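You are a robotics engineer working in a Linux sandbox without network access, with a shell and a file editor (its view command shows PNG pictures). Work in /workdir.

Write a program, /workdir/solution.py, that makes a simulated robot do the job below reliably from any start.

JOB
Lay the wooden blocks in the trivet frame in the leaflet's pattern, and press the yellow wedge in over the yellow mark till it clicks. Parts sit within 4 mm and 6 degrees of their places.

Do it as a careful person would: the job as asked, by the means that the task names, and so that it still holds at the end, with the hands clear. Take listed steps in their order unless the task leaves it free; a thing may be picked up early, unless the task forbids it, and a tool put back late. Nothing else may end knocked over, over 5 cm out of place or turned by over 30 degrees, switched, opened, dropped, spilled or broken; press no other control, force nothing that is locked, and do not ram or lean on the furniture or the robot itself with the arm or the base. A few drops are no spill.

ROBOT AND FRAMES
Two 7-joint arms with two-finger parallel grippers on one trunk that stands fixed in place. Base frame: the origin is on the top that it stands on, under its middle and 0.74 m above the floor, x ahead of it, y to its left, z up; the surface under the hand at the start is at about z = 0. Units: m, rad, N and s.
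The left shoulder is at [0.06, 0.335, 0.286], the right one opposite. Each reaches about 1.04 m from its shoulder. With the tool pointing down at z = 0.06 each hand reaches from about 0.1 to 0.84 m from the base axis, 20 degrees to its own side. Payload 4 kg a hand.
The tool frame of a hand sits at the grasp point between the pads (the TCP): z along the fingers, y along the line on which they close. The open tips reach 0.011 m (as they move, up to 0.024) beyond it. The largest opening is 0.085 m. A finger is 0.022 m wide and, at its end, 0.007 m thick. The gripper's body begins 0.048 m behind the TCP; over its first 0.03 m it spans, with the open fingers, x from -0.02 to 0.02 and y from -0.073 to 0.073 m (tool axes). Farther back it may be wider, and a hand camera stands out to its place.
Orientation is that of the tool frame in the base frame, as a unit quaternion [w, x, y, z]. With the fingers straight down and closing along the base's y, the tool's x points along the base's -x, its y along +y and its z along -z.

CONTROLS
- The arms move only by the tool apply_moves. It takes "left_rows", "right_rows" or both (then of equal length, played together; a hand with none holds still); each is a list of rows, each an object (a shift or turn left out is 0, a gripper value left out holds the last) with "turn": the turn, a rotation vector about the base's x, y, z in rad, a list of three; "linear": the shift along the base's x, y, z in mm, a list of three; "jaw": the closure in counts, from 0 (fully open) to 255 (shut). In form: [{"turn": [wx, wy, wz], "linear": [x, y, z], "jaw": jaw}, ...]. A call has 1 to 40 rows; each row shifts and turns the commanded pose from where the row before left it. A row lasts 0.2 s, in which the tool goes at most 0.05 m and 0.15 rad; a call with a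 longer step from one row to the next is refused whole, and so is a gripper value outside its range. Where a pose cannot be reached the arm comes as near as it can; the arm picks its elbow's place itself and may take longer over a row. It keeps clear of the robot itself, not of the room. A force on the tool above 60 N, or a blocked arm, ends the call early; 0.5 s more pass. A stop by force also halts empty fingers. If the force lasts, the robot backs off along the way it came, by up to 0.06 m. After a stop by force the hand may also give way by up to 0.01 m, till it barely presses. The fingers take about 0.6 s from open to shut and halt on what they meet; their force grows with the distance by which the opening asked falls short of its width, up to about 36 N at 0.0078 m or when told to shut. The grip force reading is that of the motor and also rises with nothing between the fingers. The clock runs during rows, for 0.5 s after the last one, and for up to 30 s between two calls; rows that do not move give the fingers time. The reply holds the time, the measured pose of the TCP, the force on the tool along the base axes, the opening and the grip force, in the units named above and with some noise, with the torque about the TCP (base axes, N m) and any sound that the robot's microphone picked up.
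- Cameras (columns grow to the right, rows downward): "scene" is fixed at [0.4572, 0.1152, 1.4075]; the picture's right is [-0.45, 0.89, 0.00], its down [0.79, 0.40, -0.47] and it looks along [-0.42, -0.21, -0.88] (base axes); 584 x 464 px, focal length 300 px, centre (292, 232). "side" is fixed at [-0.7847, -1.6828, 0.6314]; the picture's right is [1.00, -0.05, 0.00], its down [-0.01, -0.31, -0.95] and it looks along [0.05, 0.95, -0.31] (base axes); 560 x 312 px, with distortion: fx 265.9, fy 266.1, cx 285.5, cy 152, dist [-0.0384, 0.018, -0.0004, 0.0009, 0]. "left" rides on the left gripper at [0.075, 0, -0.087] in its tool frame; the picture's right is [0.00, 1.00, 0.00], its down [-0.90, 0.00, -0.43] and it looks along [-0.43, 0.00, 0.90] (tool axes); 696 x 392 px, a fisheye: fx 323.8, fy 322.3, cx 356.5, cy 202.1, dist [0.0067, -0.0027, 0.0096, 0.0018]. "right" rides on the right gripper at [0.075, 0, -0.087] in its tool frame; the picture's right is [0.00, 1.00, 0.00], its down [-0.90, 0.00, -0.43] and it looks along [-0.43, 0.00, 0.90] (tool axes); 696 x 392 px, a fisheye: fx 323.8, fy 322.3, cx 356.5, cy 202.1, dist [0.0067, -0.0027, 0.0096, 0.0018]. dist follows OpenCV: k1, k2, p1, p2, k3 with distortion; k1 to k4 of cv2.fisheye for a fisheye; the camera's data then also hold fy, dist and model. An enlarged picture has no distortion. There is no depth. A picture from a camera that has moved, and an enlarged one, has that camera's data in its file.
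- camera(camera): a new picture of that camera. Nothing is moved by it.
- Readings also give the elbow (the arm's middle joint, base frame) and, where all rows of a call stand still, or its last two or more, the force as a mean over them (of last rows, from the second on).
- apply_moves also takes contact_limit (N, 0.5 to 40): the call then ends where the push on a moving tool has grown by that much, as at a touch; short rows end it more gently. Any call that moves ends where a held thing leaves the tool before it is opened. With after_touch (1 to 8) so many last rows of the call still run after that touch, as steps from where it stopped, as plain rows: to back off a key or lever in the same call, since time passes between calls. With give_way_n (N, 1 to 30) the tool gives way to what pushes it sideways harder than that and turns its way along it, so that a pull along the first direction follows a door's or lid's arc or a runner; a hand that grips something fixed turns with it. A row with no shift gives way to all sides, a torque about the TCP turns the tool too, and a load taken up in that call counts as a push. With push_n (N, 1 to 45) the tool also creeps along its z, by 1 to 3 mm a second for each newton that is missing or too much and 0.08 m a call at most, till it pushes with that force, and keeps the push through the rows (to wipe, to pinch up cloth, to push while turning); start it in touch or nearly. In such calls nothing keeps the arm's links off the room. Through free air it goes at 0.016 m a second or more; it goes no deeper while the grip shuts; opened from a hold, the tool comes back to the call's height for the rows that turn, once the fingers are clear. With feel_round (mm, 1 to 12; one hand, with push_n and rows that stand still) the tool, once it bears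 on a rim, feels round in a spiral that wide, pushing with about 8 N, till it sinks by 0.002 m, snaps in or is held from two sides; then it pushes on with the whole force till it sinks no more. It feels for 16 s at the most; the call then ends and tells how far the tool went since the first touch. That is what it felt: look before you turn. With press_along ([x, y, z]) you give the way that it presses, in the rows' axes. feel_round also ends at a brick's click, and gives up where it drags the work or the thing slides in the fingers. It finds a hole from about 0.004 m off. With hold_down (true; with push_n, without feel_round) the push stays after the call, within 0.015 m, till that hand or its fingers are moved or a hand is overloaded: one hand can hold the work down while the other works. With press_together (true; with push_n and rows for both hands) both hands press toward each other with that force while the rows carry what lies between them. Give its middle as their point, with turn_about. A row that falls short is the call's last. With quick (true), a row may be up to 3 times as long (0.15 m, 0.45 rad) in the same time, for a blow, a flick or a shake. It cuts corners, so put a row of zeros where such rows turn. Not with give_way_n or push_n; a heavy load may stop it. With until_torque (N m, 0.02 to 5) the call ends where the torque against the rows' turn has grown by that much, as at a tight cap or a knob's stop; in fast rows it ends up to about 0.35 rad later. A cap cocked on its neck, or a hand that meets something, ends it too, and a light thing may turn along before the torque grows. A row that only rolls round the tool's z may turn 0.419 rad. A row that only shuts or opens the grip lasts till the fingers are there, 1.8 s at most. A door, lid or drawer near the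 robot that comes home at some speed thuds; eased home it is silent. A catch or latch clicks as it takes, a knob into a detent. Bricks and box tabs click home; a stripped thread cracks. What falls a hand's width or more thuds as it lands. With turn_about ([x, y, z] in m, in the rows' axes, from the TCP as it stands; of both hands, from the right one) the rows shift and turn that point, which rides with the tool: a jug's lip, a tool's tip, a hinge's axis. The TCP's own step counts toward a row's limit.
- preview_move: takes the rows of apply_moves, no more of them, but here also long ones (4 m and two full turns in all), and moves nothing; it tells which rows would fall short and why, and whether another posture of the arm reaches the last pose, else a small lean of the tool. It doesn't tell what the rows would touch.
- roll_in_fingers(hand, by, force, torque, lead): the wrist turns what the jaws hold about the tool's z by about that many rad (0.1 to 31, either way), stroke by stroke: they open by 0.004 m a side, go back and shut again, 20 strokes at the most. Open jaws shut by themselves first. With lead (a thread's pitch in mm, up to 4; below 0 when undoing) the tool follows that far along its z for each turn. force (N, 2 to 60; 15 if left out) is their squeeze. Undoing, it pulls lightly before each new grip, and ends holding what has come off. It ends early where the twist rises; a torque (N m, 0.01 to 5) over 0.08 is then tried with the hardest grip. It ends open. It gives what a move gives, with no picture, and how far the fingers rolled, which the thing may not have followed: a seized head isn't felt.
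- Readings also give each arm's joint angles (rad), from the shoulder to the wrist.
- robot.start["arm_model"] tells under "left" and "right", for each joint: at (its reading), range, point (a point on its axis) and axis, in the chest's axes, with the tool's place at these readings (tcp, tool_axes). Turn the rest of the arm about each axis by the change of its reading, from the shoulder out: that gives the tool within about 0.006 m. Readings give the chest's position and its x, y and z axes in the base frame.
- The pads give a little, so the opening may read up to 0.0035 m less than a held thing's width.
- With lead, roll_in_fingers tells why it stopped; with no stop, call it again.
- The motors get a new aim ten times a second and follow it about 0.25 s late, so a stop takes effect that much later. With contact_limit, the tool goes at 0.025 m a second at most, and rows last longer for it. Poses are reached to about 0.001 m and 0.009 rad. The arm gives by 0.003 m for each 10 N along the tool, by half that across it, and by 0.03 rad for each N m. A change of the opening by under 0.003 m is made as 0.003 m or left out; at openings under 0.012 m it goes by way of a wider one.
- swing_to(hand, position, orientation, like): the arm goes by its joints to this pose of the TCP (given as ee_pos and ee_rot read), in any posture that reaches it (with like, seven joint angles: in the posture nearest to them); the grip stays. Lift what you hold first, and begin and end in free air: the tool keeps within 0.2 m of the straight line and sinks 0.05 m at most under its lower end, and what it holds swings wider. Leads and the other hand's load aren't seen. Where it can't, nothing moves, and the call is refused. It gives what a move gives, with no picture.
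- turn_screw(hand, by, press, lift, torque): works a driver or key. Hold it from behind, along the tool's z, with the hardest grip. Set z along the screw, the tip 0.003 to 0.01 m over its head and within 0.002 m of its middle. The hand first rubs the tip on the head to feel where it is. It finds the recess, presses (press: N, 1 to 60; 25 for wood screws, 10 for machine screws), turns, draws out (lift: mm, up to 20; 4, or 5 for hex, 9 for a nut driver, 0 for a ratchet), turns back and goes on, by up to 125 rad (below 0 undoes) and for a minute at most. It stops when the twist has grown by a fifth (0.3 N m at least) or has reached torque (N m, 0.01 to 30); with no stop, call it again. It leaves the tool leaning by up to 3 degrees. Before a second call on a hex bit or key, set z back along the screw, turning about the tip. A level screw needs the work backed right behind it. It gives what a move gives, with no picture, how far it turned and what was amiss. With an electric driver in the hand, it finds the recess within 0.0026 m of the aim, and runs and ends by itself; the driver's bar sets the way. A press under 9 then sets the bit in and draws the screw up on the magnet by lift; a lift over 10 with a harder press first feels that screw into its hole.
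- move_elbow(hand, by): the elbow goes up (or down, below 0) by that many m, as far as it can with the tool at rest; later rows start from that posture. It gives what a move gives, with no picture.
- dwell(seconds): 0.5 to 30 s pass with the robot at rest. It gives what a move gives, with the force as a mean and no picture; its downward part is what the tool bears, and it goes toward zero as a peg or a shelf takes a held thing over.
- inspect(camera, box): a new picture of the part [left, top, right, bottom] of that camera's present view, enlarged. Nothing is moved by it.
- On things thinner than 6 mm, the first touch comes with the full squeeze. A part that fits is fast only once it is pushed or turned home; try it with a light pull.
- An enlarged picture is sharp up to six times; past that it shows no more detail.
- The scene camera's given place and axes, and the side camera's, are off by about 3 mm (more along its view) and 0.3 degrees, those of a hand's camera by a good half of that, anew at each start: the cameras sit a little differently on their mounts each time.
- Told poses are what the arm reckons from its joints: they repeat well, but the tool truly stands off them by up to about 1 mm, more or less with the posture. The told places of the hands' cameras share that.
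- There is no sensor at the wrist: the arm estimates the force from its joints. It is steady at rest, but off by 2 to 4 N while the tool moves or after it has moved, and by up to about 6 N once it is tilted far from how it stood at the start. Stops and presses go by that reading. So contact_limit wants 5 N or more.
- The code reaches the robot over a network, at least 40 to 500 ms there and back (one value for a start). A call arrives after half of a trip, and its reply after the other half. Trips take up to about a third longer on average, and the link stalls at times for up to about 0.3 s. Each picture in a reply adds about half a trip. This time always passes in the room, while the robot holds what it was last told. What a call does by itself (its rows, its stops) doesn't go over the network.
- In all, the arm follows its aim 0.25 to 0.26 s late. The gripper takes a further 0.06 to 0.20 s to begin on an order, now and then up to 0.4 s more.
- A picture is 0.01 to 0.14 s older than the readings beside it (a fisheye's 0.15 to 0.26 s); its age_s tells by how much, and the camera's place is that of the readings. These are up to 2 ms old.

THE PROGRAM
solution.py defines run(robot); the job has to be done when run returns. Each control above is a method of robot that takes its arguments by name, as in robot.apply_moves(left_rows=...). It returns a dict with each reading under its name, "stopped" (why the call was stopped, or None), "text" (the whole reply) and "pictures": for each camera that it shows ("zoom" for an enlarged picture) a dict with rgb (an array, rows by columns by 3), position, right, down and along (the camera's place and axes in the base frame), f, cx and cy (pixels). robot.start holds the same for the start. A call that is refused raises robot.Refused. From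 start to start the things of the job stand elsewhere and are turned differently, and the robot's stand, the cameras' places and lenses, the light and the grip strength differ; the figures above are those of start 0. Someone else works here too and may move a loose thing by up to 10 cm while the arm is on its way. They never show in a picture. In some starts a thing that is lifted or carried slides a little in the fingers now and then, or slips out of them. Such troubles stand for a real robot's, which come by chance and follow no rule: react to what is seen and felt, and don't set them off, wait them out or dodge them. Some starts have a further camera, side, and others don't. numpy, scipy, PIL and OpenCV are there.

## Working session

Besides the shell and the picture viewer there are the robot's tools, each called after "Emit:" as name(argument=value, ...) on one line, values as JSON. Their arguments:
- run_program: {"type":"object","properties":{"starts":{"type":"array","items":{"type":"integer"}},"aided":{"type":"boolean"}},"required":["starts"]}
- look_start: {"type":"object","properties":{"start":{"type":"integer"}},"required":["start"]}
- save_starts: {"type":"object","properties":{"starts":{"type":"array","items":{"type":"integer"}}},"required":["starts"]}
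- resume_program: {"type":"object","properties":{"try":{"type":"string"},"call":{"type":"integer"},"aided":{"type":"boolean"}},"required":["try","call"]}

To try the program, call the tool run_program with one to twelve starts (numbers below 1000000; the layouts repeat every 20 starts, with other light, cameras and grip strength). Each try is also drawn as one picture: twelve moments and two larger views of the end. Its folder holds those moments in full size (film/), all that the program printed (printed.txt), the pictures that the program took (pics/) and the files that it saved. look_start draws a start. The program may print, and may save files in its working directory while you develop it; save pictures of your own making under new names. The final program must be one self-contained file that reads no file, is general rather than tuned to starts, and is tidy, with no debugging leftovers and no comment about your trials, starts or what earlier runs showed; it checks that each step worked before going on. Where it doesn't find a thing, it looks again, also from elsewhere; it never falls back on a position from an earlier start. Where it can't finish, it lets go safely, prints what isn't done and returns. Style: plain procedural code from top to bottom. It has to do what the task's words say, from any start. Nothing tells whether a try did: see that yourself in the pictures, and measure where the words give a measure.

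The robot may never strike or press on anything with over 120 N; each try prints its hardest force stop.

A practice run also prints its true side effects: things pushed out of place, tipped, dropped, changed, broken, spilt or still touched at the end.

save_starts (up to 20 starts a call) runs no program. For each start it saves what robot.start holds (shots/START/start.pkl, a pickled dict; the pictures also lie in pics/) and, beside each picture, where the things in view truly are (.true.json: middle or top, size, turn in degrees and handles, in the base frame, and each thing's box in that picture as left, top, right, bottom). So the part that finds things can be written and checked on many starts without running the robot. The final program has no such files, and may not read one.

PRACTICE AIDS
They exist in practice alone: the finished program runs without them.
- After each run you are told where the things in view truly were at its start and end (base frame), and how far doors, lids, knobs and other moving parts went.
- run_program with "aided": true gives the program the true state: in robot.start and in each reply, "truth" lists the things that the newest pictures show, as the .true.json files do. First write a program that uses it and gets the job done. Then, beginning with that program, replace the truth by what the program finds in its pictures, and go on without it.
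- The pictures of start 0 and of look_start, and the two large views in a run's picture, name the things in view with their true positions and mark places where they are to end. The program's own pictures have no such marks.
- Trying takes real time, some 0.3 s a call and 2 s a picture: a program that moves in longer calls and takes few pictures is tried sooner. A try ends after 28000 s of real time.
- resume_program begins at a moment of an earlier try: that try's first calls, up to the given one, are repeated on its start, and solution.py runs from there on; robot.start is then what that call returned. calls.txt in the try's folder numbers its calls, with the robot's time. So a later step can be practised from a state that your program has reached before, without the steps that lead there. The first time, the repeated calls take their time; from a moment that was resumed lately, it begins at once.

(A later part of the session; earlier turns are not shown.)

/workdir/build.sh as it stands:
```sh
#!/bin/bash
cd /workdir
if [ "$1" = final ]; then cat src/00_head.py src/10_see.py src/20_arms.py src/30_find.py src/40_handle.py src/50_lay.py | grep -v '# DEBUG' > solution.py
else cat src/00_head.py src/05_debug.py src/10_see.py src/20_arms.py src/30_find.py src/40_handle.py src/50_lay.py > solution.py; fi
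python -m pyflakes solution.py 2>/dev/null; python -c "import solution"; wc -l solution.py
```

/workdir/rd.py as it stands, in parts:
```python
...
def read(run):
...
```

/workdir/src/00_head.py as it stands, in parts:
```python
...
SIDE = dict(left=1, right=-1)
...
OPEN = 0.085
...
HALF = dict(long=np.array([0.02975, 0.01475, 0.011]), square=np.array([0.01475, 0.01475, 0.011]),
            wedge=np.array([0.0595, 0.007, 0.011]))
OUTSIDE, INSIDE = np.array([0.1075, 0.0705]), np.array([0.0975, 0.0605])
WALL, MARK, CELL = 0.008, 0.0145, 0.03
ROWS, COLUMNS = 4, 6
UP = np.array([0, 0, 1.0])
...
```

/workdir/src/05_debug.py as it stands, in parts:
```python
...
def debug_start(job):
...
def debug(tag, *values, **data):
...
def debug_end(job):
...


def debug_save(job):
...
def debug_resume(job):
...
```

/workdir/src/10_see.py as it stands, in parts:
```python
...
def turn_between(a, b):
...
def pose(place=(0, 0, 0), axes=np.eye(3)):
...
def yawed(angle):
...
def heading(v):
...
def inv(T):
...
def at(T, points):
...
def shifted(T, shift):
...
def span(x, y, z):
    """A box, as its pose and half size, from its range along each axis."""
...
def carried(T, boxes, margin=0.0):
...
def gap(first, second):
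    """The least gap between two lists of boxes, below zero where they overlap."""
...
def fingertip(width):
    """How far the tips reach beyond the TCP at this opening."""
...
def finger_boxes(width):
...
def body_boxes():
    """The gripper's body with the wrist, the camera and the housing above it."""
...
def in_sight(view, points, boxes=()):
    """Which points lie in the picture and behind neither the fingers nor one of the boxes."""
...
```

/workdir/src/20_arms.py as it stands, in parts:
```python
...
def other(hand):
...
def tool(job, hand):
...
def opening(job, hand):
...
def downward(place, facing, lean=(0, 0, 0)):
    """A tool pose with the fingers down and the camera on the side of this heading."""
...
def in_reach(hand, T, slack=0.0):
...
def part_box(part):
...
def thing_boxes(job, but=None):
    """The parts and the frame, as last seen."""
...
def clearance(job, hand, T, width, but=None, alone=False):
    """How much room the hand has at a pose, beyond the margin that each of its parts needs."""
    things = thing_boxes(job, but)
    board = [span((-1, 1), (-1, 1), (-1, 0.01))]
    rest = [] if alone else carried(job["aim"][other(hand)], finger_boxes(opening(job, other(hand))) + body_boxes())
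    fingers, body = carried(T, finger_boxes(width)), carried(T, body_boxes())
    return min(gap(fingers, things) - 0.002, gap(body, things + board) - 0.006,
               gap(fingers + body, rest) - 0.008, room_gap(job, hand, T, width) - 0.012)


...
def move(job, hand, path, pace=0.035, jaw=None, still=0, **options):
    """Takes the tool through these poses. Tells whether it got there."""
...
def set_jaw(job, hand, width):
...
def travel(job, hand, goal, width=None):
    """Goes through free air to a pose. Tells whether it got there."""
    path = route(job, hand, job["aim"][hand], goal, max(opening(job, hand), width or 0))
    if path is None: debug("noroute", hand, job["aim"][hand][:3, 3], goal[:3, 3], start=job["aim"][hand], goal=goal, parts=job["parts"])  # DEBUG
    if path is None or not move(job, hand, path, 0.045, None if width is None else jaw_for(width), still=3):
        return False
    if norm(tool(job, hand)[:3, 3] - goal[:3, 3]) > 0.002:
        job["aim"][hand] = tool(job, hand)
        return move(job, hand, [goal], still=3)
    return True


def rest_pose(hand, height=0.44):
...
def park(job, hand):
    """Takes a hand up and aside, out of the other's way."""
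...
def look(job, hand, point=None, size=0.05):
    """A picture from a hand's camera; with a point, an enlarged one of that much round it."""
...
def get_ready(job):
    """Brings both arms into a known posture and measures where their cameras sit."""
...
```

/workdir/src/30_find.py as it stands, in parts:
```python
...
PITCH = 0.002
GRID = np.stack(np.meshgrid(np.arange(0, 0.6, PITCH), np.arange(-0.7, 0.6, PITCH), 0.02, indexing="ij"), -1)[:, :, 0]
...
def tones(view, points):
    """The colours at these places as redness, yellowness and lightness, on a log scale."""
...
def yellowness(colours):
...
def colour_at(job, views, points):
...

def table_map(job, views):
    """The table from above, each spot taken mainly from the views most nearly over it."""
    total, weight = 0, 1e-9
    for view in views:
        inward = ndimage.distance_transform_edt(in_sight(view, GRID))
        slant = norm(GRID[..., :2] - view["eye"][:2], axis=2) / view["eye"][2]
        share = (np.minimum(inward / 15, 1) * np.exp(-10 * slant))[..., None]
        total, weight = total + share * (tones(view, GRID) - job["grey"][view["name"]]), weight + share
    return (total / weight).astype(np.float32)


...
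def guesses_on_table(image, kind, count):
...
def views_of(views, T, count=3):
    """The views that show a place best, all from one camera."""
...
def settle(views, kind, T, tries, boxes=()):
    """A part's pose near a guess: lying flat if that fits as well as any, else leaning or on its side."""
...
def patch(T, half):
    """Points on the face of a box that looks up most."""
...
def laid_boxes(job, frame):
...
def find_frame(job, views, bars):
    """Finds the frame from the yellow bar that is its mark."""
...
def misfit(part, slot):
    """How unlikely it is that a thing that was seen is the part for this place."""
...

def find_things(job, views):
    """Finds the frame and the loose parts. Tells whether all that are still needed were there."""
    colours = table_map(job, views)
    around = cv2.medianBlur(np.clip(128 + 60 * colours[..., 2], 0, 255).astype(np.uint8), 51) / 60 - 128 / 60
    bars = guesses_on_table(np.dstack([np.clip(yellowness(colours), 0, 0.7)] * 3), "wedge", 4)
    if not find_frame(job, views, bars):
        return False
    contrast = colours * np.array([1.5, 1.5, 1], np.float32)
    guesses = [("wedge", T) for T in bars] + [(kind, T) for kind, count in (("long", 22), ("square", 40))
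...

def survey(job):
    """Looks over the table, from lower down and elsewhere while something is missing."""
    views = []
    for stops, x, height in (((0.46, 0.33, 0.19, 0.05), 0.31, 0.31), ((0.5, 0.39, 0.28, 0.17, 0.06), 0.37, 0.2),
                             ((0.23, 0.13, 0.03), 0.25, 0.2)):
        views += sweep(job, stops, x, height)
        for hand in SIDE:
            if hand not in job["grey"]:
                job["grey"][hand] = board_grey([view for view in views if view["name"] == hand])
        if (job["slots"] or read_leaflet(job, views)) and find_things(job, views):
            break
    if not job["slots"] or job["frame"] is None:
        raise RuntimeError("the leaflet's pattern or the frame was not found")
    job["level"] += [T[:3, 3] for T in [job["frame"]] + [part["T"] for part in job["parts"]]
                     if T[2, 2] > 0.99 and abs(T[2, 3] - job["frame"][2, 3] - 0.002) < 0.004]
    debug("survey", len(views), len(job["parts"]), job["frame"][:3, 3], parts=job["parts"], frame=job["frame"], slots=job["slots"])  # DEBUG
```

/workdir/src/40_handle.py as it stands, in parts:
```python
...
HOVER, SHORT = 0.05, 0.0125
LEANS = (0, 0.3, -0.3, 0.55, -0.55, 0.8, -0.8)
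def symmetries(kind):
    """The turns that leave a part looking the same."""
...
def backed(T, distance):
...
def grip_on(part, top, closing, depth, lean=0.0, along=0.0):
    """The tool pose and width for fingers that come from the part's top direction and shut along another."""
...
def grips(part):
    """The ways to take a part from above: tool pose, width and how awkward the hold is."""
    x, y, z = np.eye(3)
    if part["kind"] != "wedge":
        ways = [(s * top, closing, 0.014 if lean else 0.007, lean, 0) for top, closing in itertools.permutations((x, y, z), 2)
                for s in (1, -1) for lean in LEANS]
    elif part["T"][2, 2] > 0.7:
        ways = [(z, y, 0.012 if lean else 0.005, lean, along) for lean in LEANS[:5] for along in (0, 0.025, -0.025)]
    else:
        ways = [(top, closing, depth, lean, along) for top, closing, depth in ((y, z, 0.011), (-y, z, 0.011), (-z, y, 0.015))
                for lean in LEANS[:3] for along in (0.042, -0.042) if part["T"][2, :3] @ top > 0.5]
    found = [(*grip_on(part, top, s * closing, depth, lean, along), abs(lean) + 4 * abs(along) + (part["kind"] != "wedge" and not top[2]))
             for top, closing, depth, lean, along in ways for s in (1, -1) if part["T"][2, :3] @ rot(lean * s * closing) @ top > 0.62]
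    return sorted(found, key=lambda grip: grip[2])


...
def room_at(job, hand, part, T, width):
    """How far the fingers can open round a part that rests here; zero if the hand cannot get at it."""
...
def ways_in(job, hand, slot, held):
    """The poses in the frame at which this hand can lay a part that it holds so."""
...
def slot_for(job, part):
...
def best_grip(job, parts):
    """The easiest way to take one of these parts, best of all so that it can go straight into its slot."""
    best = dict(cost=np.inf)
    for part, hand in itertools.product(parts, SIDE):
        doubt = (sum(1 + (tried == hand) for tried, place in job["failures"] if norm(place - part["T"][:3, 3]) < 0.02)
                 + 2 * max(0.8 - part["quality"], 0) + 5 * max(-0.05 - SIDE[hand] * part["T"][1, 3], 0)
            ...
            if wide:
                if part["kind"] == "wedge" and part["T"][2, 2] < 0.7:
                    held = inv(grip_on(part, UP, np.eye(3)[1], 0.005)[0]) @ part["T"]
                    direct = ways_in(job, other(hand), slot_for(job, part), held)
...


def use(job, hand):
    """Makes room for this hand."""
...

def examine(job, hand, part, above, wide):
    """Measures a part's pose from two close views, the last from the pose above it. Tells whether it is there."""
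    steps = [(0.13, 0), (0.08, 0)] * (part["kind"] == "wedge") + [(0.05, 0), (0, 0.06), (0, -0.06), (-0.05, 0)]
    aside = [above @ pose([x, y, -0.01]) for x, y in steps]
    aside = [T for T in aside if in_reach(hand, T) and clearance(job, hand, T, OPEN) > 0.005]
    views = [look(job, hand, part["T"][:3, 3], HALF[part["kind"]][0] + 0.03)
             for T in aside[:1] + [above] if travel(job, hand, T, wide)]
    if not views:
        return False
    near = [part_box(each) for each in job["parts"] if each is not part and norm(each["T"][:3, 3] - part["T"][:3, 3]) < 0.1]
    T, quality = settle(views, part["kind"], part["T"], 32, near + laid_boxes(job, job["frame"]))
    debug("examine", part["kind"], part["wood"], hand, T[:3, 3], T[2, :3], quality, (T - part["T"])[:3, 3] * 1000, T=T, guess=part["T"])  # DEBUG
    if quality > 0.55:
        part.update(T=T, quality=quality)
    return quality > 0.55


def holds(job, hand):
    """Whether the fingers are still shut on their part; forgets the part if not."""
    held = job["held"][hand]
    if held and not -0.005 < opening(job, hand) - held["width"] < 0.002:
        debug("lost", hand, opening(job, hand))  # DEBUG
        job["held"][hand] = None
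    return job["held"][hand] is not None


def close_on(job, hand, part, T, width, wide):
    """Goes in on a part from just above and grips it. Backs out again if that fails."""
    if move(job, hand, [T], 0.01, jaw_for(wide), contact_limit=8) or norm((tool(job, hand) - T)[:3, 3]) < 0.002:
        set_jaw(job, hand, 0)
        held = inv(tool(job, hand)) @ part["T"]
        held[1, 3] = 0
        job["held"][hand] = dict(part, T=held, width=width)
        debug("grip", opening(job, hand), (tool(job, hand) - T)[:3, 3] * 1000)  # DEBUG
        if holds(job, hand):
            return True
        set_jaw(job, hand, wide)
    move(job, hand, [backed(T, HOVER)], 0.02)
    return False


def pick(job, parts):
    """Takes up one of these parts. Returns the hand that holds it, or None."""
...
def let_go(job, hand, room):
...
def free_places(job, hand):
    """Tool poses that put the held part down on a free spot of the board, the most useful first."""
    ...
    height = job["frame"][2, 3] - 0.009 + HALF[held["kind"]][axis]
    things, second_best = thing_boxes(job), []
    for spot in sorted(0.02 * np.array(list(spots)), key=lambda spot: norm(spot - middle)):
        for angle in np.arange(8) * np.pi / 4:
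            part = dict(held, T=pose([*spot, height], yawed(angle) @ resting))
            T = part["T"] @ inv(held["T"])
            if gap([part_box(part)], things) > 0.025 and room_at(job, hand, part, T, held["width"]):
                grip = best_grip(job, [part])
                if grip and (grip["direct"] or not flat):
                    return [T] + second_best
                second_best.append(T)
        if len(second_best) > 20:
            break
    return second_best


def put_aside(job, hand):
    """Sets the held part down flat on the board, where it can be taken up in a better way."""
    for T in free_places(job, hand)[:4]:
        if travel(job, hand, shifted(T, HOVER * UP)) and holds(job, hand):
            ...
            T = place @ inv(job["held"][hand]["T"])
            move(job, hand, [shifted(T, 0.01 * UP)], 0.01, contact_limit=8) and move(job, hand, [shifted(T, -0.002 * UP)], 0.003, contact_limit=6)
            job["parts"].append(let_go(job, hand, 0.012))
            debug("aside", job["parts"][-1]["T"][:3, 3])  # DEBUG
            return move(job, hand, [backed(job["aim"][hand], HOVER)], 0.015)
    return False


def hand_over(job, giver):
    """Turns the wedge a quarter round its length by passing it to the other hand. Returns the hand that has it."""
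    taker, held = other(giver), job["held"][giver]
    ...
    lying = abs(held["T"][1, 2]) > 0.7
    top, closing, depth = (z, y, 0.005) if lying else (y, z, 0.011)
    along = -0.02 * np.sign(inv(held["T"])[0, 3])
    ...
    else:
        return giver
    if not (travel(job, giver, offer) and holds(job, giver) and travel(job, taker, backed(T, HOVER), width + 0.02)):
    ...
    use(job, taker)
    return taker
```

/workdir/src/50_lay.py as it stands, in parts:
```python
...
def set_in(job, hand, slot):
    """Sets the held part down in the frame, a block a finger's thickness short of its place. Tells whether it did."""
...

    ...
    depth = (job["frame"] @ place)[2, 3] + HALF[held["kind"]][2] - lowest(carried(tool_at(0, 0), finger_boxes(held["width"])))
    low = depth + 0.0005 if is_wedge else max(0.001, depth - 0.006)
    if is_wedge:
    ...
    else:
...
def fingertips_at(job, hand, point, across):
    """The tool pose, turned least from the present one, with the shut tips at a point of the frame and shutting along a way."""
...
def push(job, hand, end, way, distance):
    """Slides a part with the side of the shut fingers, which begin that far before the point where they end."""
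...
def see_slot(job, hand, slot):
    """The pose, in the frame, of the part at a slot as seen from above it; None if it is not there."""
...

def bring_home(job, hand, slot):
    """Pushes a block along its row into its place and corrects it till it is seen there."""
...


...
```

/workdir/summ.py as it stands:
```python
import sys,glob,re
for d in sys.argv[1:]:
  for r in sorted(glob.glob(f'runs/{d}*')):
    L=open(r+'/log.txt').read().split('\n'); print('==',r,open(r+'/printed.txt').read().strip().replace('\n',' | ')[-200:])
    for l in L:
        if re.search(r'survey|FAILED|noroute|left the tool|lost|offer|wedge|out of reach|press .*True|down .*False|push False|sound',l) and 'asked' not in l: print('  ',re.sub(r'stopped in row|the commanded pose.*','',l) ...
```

```bash
cd /workdir && python - <<'E'
p='src/20_arms.py'; s=open(p).read()
s=s.replace('''    rest = [] if alone else carried(job["aim"][other(hand)], finger_boxes(opening(job, other(hand))) + body_boxes())
''','''    rest = carried(rest_pose(other(hand)) if alone else job["aim"][other(hand)],
                   finger_boxes(opening(job, other(hand))) + body_boxes())
''')
s=s.replace('''    """How much room the hand has at a pose, beyond the margin that each of its parts needs."""''',
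'''    """How much room the hand has at a pose, beyond the margins that it needs; alone: with the other hand parked."""''')
open(p,'w').write(s)

p='src/30_find.py'; s=open(p).read()
s=s.replace('''def table_map(job, views):
    """The table from above, each spot taken mainly from the views most nearly over it."""
    total, weight = 0, 1e-9
    for view in views:
        inward = ndimage.distance_transform_edt(in_sight(view, GRID))
        slant = norm(GRID[..., :2] - view["eye"][:2], axis=2) / view["eye"][2]
        share = (np.minimum(inward / 15, 1) * np.exp(-10 * slant))[..., None]
        total, weight = total + share * (tones(view, GRID) - job["grey"][view["name"]]), weight + share
''','''def table_map(job, views, lift=0.0):
    """The table from above, each spot taken mainly from the views most nearly over it."""
    total, weight, plane = 0, 1e-9, GRID + lift * UP
    for view in views:
        inward = ndimage.distance_transform_edt(in_sight(view, plane))
        slant = norm(plane[..., :2] - view["eye"][:2], axis=2) / view["eye"][2]
        share = (np.minimum(inward / 15, 1) * np.exp(-10 * slant))[..., None]
        total, weight = total + share * (tones(view, plane) - job["grey"][view["name"]]), weight + share
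''')
a=s.index('def find_things'); b=s.index('def survey')
s=s[:a]+'''def yellow_bars(colours, count):
    return guesses_on_table(np.dstack([np.clip(yellowness(colours), 0, 0.7)] * 3), "wedge", count)


def guesses_in(colours, lift, counts):
    """Kinds and poses of what may be parts in a map of the table at this height."""
    contrast = colours * np.array([1.5, 1.5, 1], np.float32)
    guesses = [("wedge", T) for T in yellow_bars(colours, counts[0])]
    guesses += [(kind, T) for kind, count in zip(("long", "square"), counts[1:]) for T in guesses_on_table(contrast, kind, count)]
    return [(kind, shifted(T, lift * UP)) for kind, T in guesses]


def try_guesses(job, views, guesses, seen, daylight):
    """Adds to the things seen those guesses that have a part's colour, fitted to the views."""
    laid, frame = laid_boxes(job, job["frame"]), job["frame"]
    mark = carried(frame, [span((INSIDE[0] - MARK, INSIDE[0]), (-INSIDE[1], INSIDE[1]), (-0.02, -0.001))])
    for kind, guess in guesses:
        near = views_of(views, guess)
        taken = job["leaflet"] + laid + [part_box(part) for part in seen if part["quality"] > 0.72]
        if not near or gap([(guess, np.full(3, 0.002))], taken) < 0:
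            continue
        red, yellow, _ = colour = colour_at(job, near, patch(guess, 0.7 * HALF[kind]))
        if red < -0.13 or yellow < -0.1 or (yellowness(colour) > 0.4) != (kind == "wedge"):
            continue
        T, quality = settle(near, kind, guess, 8, laid)
        red, _, light = colour_at(job, near, patch(T, HALF[kind]))
        light -= 0.8 * daylight[tuple(np.round((guess[:2, 3] - GRID[0, 0, :2]) / PITCH).astype(int))]
        quality -= 0.15 * sum(norm((T - place)[:2, 3]) < 0.015 for place in job["phantoms"]) * (quality < 0.72)
        if quality > 0.38 and gap([(T, HALF[kind])], laid + mark) > -0.005:
            seen.append(dict(kind=kind, T=T, quality=quality, colour=np.array([red, light])))


def name_parts(job, seen):
    """Chooses among the things seen the parts that are still needed. Tells whether all were there."""
    parts, needs = [], [slot for slot in job["slots"] if not slot["filled"]]
    for part in sorted(seen, key=lambda part: -part["quality"] - 0.1 * (part["kind"] != "square")):
        if gap([part_box(part)], [part_box(known) for known in parts]) > -0.006:
            parts.append(part)
    cost = np.array([[misfit(part, slot) for part in parts] + [6] * len(needs) for slot in needs])
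    job["parts"] = [dict(parts[j], wood=needs[i]["wood"]) for i, j in zip(*linear_sum_assignment(cost)) if j < len(parts)]
    return len(job["parts"]) == len(needs)


def find_things(job, views):
    """Finds the frame and the loose parts, also on top of the laid ones. Tells whether all were there."""
    colours, seen = table_map(job, views), []
    if not find_frame(job, views, yellow_bars(colours, 4)):
        return False
    outside = (abs(at(inv(job["frame"]), GRID)[..., :2]) - OUTSIDE).max(-1)
    lightness = np.clip(128 + 60 * colours[..., 2] * (outside > 0), 0, 255).astype(np.uint8)
    daylight = (cv2.medianBlur(lightness, 51) - 128.0) / 60
    try_guesses(job, views, guesses_in(colours, 0, (4, 22, 40)), seen, daylight)
    if not name_parts(job, seen) or min(part["quality"] for part in job["parts"]) < 0.6:
        for lift in (0.016, 0.034):
            raised = table_map(job, views, lift + 0.006) * (outside < 0.05)[..., None]
            try_guesses(job, views, guesses_in(raised, lift, (2, 12, 16)), seen, daylight)
    return name_parts(job, seen)


'''+s[b:]
open(p,'w').write(s)

p='src/40_handle.py'; s=open(p).read()
s=s.replace('''                for s in (1, -1) for lean in LEANS]
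''','''                for s in (1, -1) for lean in LEANS]
        if part["kind"] == "long":
            ways += [(top, closing, 0.009, 0, along) for top, closing in ((z, y), (-z, y), (y, z), (-y, z)) for along in (0.02, -0.02)]
''')
s=s.replace('''ways = [(z, y, 0.012 if lean else 0.005, lean, along)''','''ways = [(z, y, 0.012 if lean else 0.006, lean, along)''')
s=s.replace('''(z, y, 0.005) if lying''','''(z, y, 0.006) if lying''')
a=s.index('def examine'); b=s.index('def holds')
s=s[:a]+'''def examine(job, hand, part, above, wide):
    """Measures a part's pose from two close views, the last from the pose above it. Tells whether it is there."""
    steps = [(0.13, 0), (0.08, 0)] * (part["kind"] == "wedge") + [(0.05, 0), (0, 0.06), (0, -0.06), (-0.05, 0)]
    aside = [above @ pose([x, y, -0.01]) for x, y in steps]
    aside = [T for T in aside if in_reach(hand, T) and clearance(job, hand, T, OPEN) > 0.005]
    views = [look(job, hand, part["T"][:3, 3], HALF[part["kind"]][0] + 0.03)
             for T in aside[:1] + [above] if travel(job, hand, T, wide)]
    if not views:
        return False
    near = [part_box(each) for each in job["parts"] if each is not part and norm((each["T"] - part["T"])[:3, 3]) < 0.1]
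    T, quality = settle(views, part["kind"], part["T"], 32, near + laid_boxes(job, job["frame"]))
    debug("examine", part["kind"], part["wood"], hand, T[:3, 3], T[2, :3], quality, (T - part["T"])[:3, 3] * 1000, T=T, guess=part["T"])  # DEBUG
    if quality < 0.55:
        job["phantoms"].append(part["T"])
        return False
    part.update(T=T, quality=quality)
    return True


def look_closer(job, part):
    """Examines a part for which no grip is known. Tells whether it is there."""
    place = part["T"][:3, 3]
    hand = "left" if place[1] > 0 else "right"
    use(job, hand)
    for back, facing in itertools.product((0, 0.04, 0.08), np.radians([-90, -135, -45, 180, 0, 135, 45, 90])):
        T = downward(place + 0.1 * UP, SIDE[hand] * facing) @ pose([-back, 0, 0])
        if in_reach(hand, T) and clearance(job, hand, T, OPEN) > 0.003:
            return examine(job, hand, part, T, OPEN)
    return True


def drag_free(job, part):
    """Draws a part that the fingers cannot get round a little way into the open, with the shut tips on its top."""
    top = patch(part["T"], HALF[part["kind"]]).mean(0)
    hand, things = "left" if top[1] > 0 else "right", thing_boxes(job, part)
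    use(job, hand)
    shifts = [yawed(angle) @ [0.025, 0, 0] for angle in np.arange(12) * np.pi / 6]

    def room(shift):
        moved = pose(part["T"][:3, 3] + shift + 0.004 * UP, part["T"][:3, :3])
        return gap([(moved, HALF[part["kind"]] * [1, 1, 0.3])], things) + (best_grip(job, [dict(part, T=shifted(part["T"], shift))]) is not None) * 0.01

    shift = max(shifts, key=room)
    for lean, angle, facing in itertools.product((0, 0.3, 0.55), np.arange(8) * np.pi / 4, np.arange(4) * np.pi / 2):
        T = backed(downward(top, facing, yawed(angle) @ [lean, 0, 0]), fingertip(0))
        above = shifted(T, 0.03 * UP)
        if all(in_reach(hand, P) and clearance(job, hand, P, 0, part) > 0 for P in (shifted(T, 0.003 * UP), above)):
            if travel(job, hand, above, 0):
                move(job, hand, [shifted(T, -0.006 * UP)], 0.003, contact_limit=6)
                move(job, hand, [shifted(job["aim"][hand], shift - 0.002 * UP)], 0.004)
                move(job, hand, [shifted(job["aim"][hand], HOVER * UP)], 0.015)
                debug("dragged", shift, lean)  # DEBUG
            return


'''+s[b:]
s=s.replace('''            move(job, hand, [shifted(T, 0.01 * UP)], 0.01, contact_limit=8) and move(job, hand, [shifted(T, -0.002 * UP)], 0.003, contact_limit=6)
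            job["parts"].append(let_go(job, hand, 0.012))
            debug("aside", job["parts"][-1]["T"][:3, 3])  # DEBUG
            return move(job, hand, [backed(job["aim"][hand], HOVER)], 0.015)
    return False
''','''            if move(job, hand, [shifted(T, 0.01 * UP)], 0.01, contact_limit=8):
                move(job, hand, [shifted(T, -0.002 * UP)], 0.003, contact_limit=6)
            if holds(job, hand) and (tool(job, hand) - T)[2, 3] < 0.007:
                job["parts"].append(let_go(job, hand, 0.012))
                debug("aside", job["parts"][-1]["T"][:3, 3])  # DEBUG
                return move(job, hand, [backed(job["aim"][hand], HOVER)], 0.015)
            move(job, hand, [shifted(T, HOVER * UP)], 0.015)
        if not holds(job, hand):
            break
    return False


def set_down(job, hand):
    """Frees a hand of its part: on a free spot if there is one, else on whatever lies below."""
    if holds(job, hand) and not put_aside(job, hand) and holds(job, hand):
        here = job["aim"][hand]
        move(job, hand, [shifted(here, (0.02 - here[2, 3]) * UP)], 0.004, contact_limit=6)
        if holds(job, hand):
            job["parts"].append(let_go(job, hand, 0.008))
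        move(job, hand, [here], 0.015)
''')
s=s.replace('''    for T in free_places(job, hand)[:4]:''','''    for T in free_places(job, hand):''')
a=s.index('    things, second_best = '); b=s.index('def put_aside')
s=s[:a]+'''    things, second_best = thing_boxes(job), []
    for spot in sorted(0.02 * np.array(list(spots)), key=lambda spot: norm(spot - middle)):
        for angle in np.arange(8) * np.pi / 4:
            part = dict(held, T=pose([*spot, height], yawed(angle) @ resting))
            T = part["T"] @ inv(held["T"])
            if gap([part_box(part)], things) > 0.025 and room_at(job, hand, part, T, held["width"]):
                grip = best_grip(job, [part])
                if grip and (grip["direct"] or not flat):
                    yield T
                    things.append(part_box(part))
                else:
                    second_best.append(T)
        if len(second_best) > 20:
            break
    yield from second_best[:3]


'''+s[b:]
s=s.replace('for T in free_places(job, hand):','for T in itertools.islice(free_places(job, hand), 4):')
open(p,'w').write(s)

p='src/50_lay.py'; s=open(p).read()
s=s.replace('low = depth + 0.0005 if is_wedge','low = depth - 0.0005 if is_wedge')
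a=s.index('def bring_home')
s=s[:a]+'''def bring_home(job, hand, slot, off):
    """Pushes a block that lies this far off its place home, and corrects it till it is seen there."""
    x, y, z = np.eye(3)
    half, middle = HALF[slot["kind"]], slot["T"][:3, 3]
    for attempt in range(5):
        if off[0] > 0.0018 or slot["row"] == ROWS - 1:
            beyond = 0.002 if attempt else 0.0005
            push(job, hand, middle + half * (x + z) + off * y - beyond * x, -x, off[0] + beyond)
        else:
            push(job, hand, middle + half * (z - y) + off * x + 0.001 * y, y, max(-off[1], 0) + 0.003)
        T = see_slot(job, hand, slot)
        if T is None:
            return False
        off, turn = T[:3, 3] - middle, abs(heading(T[:3, 0]))
        if abs(off[:2]).max() < 0.0018 + 0.0004 * attempt and turn < np.radians(2.5 + 0.5 * attempt):
            return True
    return False


def clicked(job):
    return any(sound in job["now"]["text"] for sound in ("snap", "click"))


def press(job, hand, point):
    """Presses down on a point of the frame with the shut fingers, harder step by step. Tells whether it clicked."""
    top = fingertips_at(job, hand, point, np.eye(3)[0])
    if not travel(job, hand, shifted(top, 0.02 * UP)):
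        return False
    idle = job["now"][hand + "_contact_force"][2]
    move(job, hand, [shifted(top, -0.002 * UP)], 0.003, contact_limit=8)
    for _ in range(9):
        debug("press", (tool(job, hand) - top)[2, 3] * 1000, job["now"][hand + "_contact_force"], clicked(job))  # DEBUG
        if clicked(job) or job["now"][hand + "_contact_force"][2] - idle > 38:
            break
        move(job, hand, [shifted(job["aim"][hand], -0.003 * UP)], 0.001, still=2)
    done = clicked(job)
    move(job, hand, [shifted(top, 0.02 * UP)], 0.004)
    return done


def press_wedge(job, hand, slot):
    """Presses the wedge in till it clicks. An end that rests on the frame's wall is nudged off it first."""
    x, y, z = np.eye(3)
    top = slot["T"][:3, 3] + HALF["wedge"][2] * z
    set_jaw(job, hand, 0)
    for attempt in range(4):
        T = see_slot(job, hand, slot)
        if T is None:
            return False
        slope = T[2, 0] / T[1, 0]
        if abs(slope) > 0.025 and attempt < 2:
            ends = [np.sign(slope)]
        elif press(job, hand, top + 0.002 * x):
            return True
        else:
            ends = [1, -1]
        for s in ends:
            push(job, hand, top + 0.006 * x + s * (HALF["wedge"][0] - 0.0015) * y + 0.005 * z, -s * y, 0.006)
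    return False


def make_fast(job, hand, slot, off):
    return press_wedge(job, hand, slot) if slot["kind"] == "wedge" else bring_home(job, hand, slot, off)


def lies_near(job, part, slot):
    """Whether a part lies flat in the frame and so near a slot that suits it that it can be pushed home."""
    T = inv(job["frame"] @ slot["T"]) @ part["T"]
    turn = min(norm(turn_between(S, T)) for S in symmetries(part["kind"]))
    return slot_for(job, part) is slot and turn < 0.2 and np.all(abs(T[:3, 3]) < [0.014, 0.009, 0.005])


def in_the_way(job):
    """The parts that lie in the frame or stick up close to it."""
    zones = [span((-x, x), (-y, y), (z, 0.1)) for (x, y), z in ((INSIDE, 0), (OUTSIDE + 0.012, 0.019))]
    return [part for part in job["parts"] if gap([part_box(part)], carried(job["frame"], zones)) < 0]


def fetch(job, slot):
    """Takes up a part for this slot or one that is in the way of that. Returns the hand that holds it, or None."""
    wanted = in_the_way(job) or [part for part in job["parts"] if slot_for(job, part) is slot]
    if not wanted or not (best_grip(job, wanted) or all(look_closer(job, part) for part in wanted)):
        return None
    if best_grip(job, wanted):
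        return pick(job, wanted)
    near = [part for part in job["parts"] if any(0 < norm((part["T"] - each["T"])[:3, 3]) < 0.15 for each in wanted)]
    blocking = [part for part in near if best_grip(dict(job, parts=[each for each in job["parts"] if each is not part]), wanted)]
    if best_grip(job, blocking):
        return pick(job, blocking)
    drag_free(job, wanted[0])
    return None


def lay(job, hand, slot):
    """Takes what a hand holds one step on: into its slot, to the other hand or aside. Tells whether that went well."""
    if slot_for(job, job["held"][hand]) is not slot:
        return put_aside(job, hand)
    if slot["kind"] == "wedge" and job["held"][hand]["T"][2, 2] > -0.5:
        return hand_over(job, hand)
    if not ways_in(job, hand, slot, job["held"][hand]["T"]):
        return put_aside(job, hand)
    slot["filled"] = set_in(job, hand, slot) and make_fast(job, hand, slot, np.array([SHORT, 0, 0]))
    return slot["filled"]


def fill(job, slot):
    """Gets the right part into a slot. After any mishap it frees its hands and looks over the table again."""
    for _ in range(14):
        debug_save(job)  # DEBUG
        there = [part for part in job["parts"] if lies_near(job, part, slot)]
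        if there:
            hand = min(SIDE, key=lambda hand: -SIDE[hand] * there[0]["T"][1, 3])
            use(job, hand)
            job["parts"] = [part for part in job["parts"] if part is not there[0]]
            went_well = slot["filled"] = make_fast(job, hand, slot, (inv(job["frame"]) @ there[0]["T"] - slot["T"])[:3, 3])
        else:
            hand = next((hand for hand in SIDE if holds(job, hand)), None) or fetch(job, slot)
            went_well = hand and lay(job, hand, slot)
        if slot["filled"]:
            return
        if not went_well:
            debug("FAILED step")  # DEBUG
            for hand in SIDE:
                set_down(job, hand)
            survey(job)
    raise RuntimeError(f"the {slot['wood']} {slot['kind']} could not be put in its place")


def begin(job):
    if debug_resume(job): return  # DEBUG
    get_ready(job)
    survey(job)
    job["bounds"] = [span((-1, 1), (max([0.5] + [part["T"][1, 3] + 0.2 for part in job["parts"]]), 1), (0, 1))]


def run(robot):
    job = dict(robot=robot, now=robot.start, lens=robot.start["pictures"], aim={}, busy=None, held=dict.fromkeys(SIDE),
               offset={hand: np.zeros(3) for hand in SIDE}, grey={}, slots=[], parts=[], frame=None, level=[], leaflet=[],
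               failures=[], phantoms=[], bounds=[span((-1, 1), (0.5, 1), (0, 1))])
    debug_start(job)  # DEBUG
    try:
        begin(job)
        for slot in job["slots"]:
            if not slot["filled"]:
                fill(job, slot)
    except (RuntimeError, robot.Refused) as trouble:
        left = [f"{slot['wood']} {slot['kind']}" for slot in job["slots"] if not slot["filled"]]
        print(f"Not finished: {trouble}. Still to be laid: {', '.join(left) or 'everything'}.")
        job["aim"] = {hand: tool(job, hand) for hand in SIDE}
    for hand in SIDE:
        set_down(job, hand)
        park(job, hand)
    debug_end(job)  # DEBUG
'''
open(p,'w').write(s)

p='src/40_handle.py'; s=open(p).read()
s=s.replace('''to the other hand. Returns the hand that has it."""''','''to the other hand. Tells whether it did."""''')
a=s.index('def hand_over')
s=s[:a]+s[a:].replace('return giver','return False').replace('return taker','return True')
s=s.replace('''        if part["kind"] == "wedge" and part["T"][2, 2] < 0.7:
                    held = inv(grip_on(part, UP, np.eye(3)[1], 0.005)''','''        if part["kind"] == "wedge" and part["T"][2, 2] < 0.7:
                    held = inv(grip_on(part, UP, np.eye(3)[1], 0.006)''')
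open(p,'w').write(s)
E
./build.sh; cat t6.py
```

```text
1412 solution.py
import sys,pickle,time,glob
exec(''.join(open(f'src/{f}.py').read() for f in('00_head','10_see','20_arms','30_find')))
from lib_truth import truth
from multiprocessing import Pool
from mont import mont
cv2.setNumThreads(1)
np.set_printoptions(precision=2,suppress=True,linewidth=150)
def loadv(s):
    d=pickle.load(open(f'runs/008_start{s}/survey.pkl','rb'))
    return [dict(make_view(v,.085,d['offset'][v['name']])) for v in d['views']]
def pattern():
    out=[]
    for r,row in enumerate(('WMC','mCWm','cWMc','MCW')):
        c=0
        for ch in row:
            n=1+ch.isupper(); out.append(slot_at(r,c,n,dict(w='walnut',m='maple',c='cherry')[ch.lower()])); c+=n
    return out+[dict(kind="wedge", wood="yellow", row=None, filled=False,T=pose([INSIDE[0] - MARK / 2, 0, HALF["wedge"][2]], yawed(np.pi / 2)))]
def one(s):
    V=loadv(s); job=dict(slots=[],frame=None,grey={h:board_grey([v for v in V if v['name']==h]) for h in SIDE}); t=time.time()
    P=find_panels(V); T=P[0]; out=f"{s} {len(P)} {[p[:3,3].round(3).tolist() for p in P[:3]]}"
    job['slots']=pattern(); job["leaflet"] = carried(T, [span((-0.39, 0.07), (-0.08, 0.27), (-0.2, 0))])
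    ok=find_things(job,V); out+=f"\n   t {time.time()-t:.1f} {ok} extra {len(job['extra'])-len(job['parts'])}"
    for p in job['parts']:
        x=min(truth(s),key=lambda x:norm(p['T'][:3,3]-x['centre'])); e=(p['T'][:3,3]-x['centre'])*1000
        good=p['kind'] in x['name'] and (p['wood'] in x['name'] or p['kind']=='wedge')
        if not good or norm(e)>5 or p['quality']<.65: out+=f" | {p['kind']} {p['wood']} {'' if good else 'WRONG '+x['name']} q{p['quality']:.2f} {e.round()} tilt {x['tilt']}"
    pickle.dump({k:job[k] for k in('slots','frame','parts','leaflet')},open(f'/tmp/job{s}.pkl','wb'))
    return out
if __name__=='__main__':
    print('\n'.join(Pool(2).map(one,[0,2,5,9,12,15,16,17])))
```

```bash
cd /workdir && python - <<'E'
p='src/50_lay.py'; s=open(p).read()
s=s.replace('''    turn = min(norm(turn_between(S, T)) for S in symmetries(part["kind"]))
    return slot_for(job, part) is slot and turn < 0.2 and np.all(abs(T[:3, 3]) < [0.014, 0.009, 0.005])
''','''    turn = min((turn_between(S, T) for S in symmetries(part["kind"])), key=norm)
    return slot_for(job, part) is slot and np.all(abs(np.r_[T[:3, 3], turn]) < [0.014, 0.009, 0.007, 0.1, 0.1, 0.2])
''')
open(p,'w').write(s)
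s=open('t6.py').read()
s=s.replace("""extra {len(job['extra'])-len(job['parts'])}""","").replace("job=dict(slots=[],","job=dict(phantoms=[],slots=[],")
open('t6.py','w').write(s)
E
./build.sh; python t6.py | grep -v "^[0-9]"
```

```text
1412 solution.py
   t 10.0 True 
   t 9.5 True  | long maple  q0.84 [  4.   1. -10.] tilt 0
   t 10.5 True 
   t 9.5 True 
   t 10.6 True  | long walnut  q0.90 [ 4. -1. -8.] tilt 0 | wedge yellow  q0.88 [ 1. -1.  7.] tilt 0
   t 8.7 True  | wedge yellow WRONG trivet frame q0.93 [89.  2.  5.] tilt 1
   t 20.1 True  | square maple  q0.53 [-8.  3.  6.] tilt 90 | long maple  q0.65 [ 1. -0. -1.] tilt 0
   t 19.1 True  | square maple  q0.59 [ 2.  2. -0.] tilt 0 | wedge yellow  q0.84 [-3.  1.  9.] tilt 90
```

```bash
cd /workdir && python - <<'E'
p='src/30_find.py'; s=open(p).read()
s=s.replace('''    laid, frame = laid_boxes(job, job["frame"]), job["frame"]
    mark = carried(frame, [span((INSIDE[0] - MARK, INSIDE[0]), (-INSIDE[1], INSIDE[1]), (-0.02, -0.001))])
''','''    laid = laid_boxes(job, job["frame"])
    mark = carried(job["frame"], [span((INSIDE[0] - MARK, INSIDE[0]), (-0.03, 0.03), (-0.03, 0.02))])
''')
s=s.replace('''        if quality > 0.38 and gap([(T, HALF[kind])], laid + mark) > -0.005:
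''','''        on_mark = yellowness(colour) > 0.4 and gap([(T, np.full(3, 0.002))], mark) < 0
        if quality > 0.38 and gap([(T, HALF[kind])], laid) > -0.005 and not on_mark:
''')
open(p,'w').write(s)
p='src/50_lay.py'; s=open(p).read()
s=s.replace('''        if there:
            hand = min(SIDE, key=lambda hand: -SIDE[hand] * there[0]["T"][1, 3])
''','''        if slot["kind"] == "wedge" and not job["parts"] and not any(job["held"].values()):
            there = [dict(T=job["frame"] @ slot["T"])]
        if there:
            hand = "left" if there[0]["T"][1, 3] > 0 else "right"
''')
s=s.replace('''        if clicked(job) or job["now"][hand + "_contact_force"][2] - idle > 38:''','''        if clicked(job) or job["now"][hand + "_contact_force"][2] - idle > 38 or (top - tool(job, hand))[2, 3] > 0.008:''')
open(p,'w').write(s)
E
./build.sh; python t6.py | grep -v "^[0-9]"; sed -i 's/FAILED|noroute/FAILED|dragged|heard|noroute.(?!left .*0.310 0.460)/' summ.py
```

```text
1415 solution.py
   t 10.4 True 
   t 9.9 True  | long maple  q0.84 [  4.   1. -10.] tilt 0
   t 10.6 True 
   t 9.7 True 
   t 10.3 True  | long walnut  q0.90 [ 4. -1. -8.] tilt 0 | wedge yellow  q0.88 [ 1. -1.  7.] tilt 0
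   t 8.8 True 
   t 20.1 True  | square maple  q0.53 [-8.  3.  6.] tilt 90 | long maple  q0.65 [ 1. -0. -1.] tilt 0
   t 19.1 True  | square maple  q0.59 [ 2.  2. -0.] tilt 0 | wedge yellow  q0.84 [-3.  1.  9.] tilt 90
```

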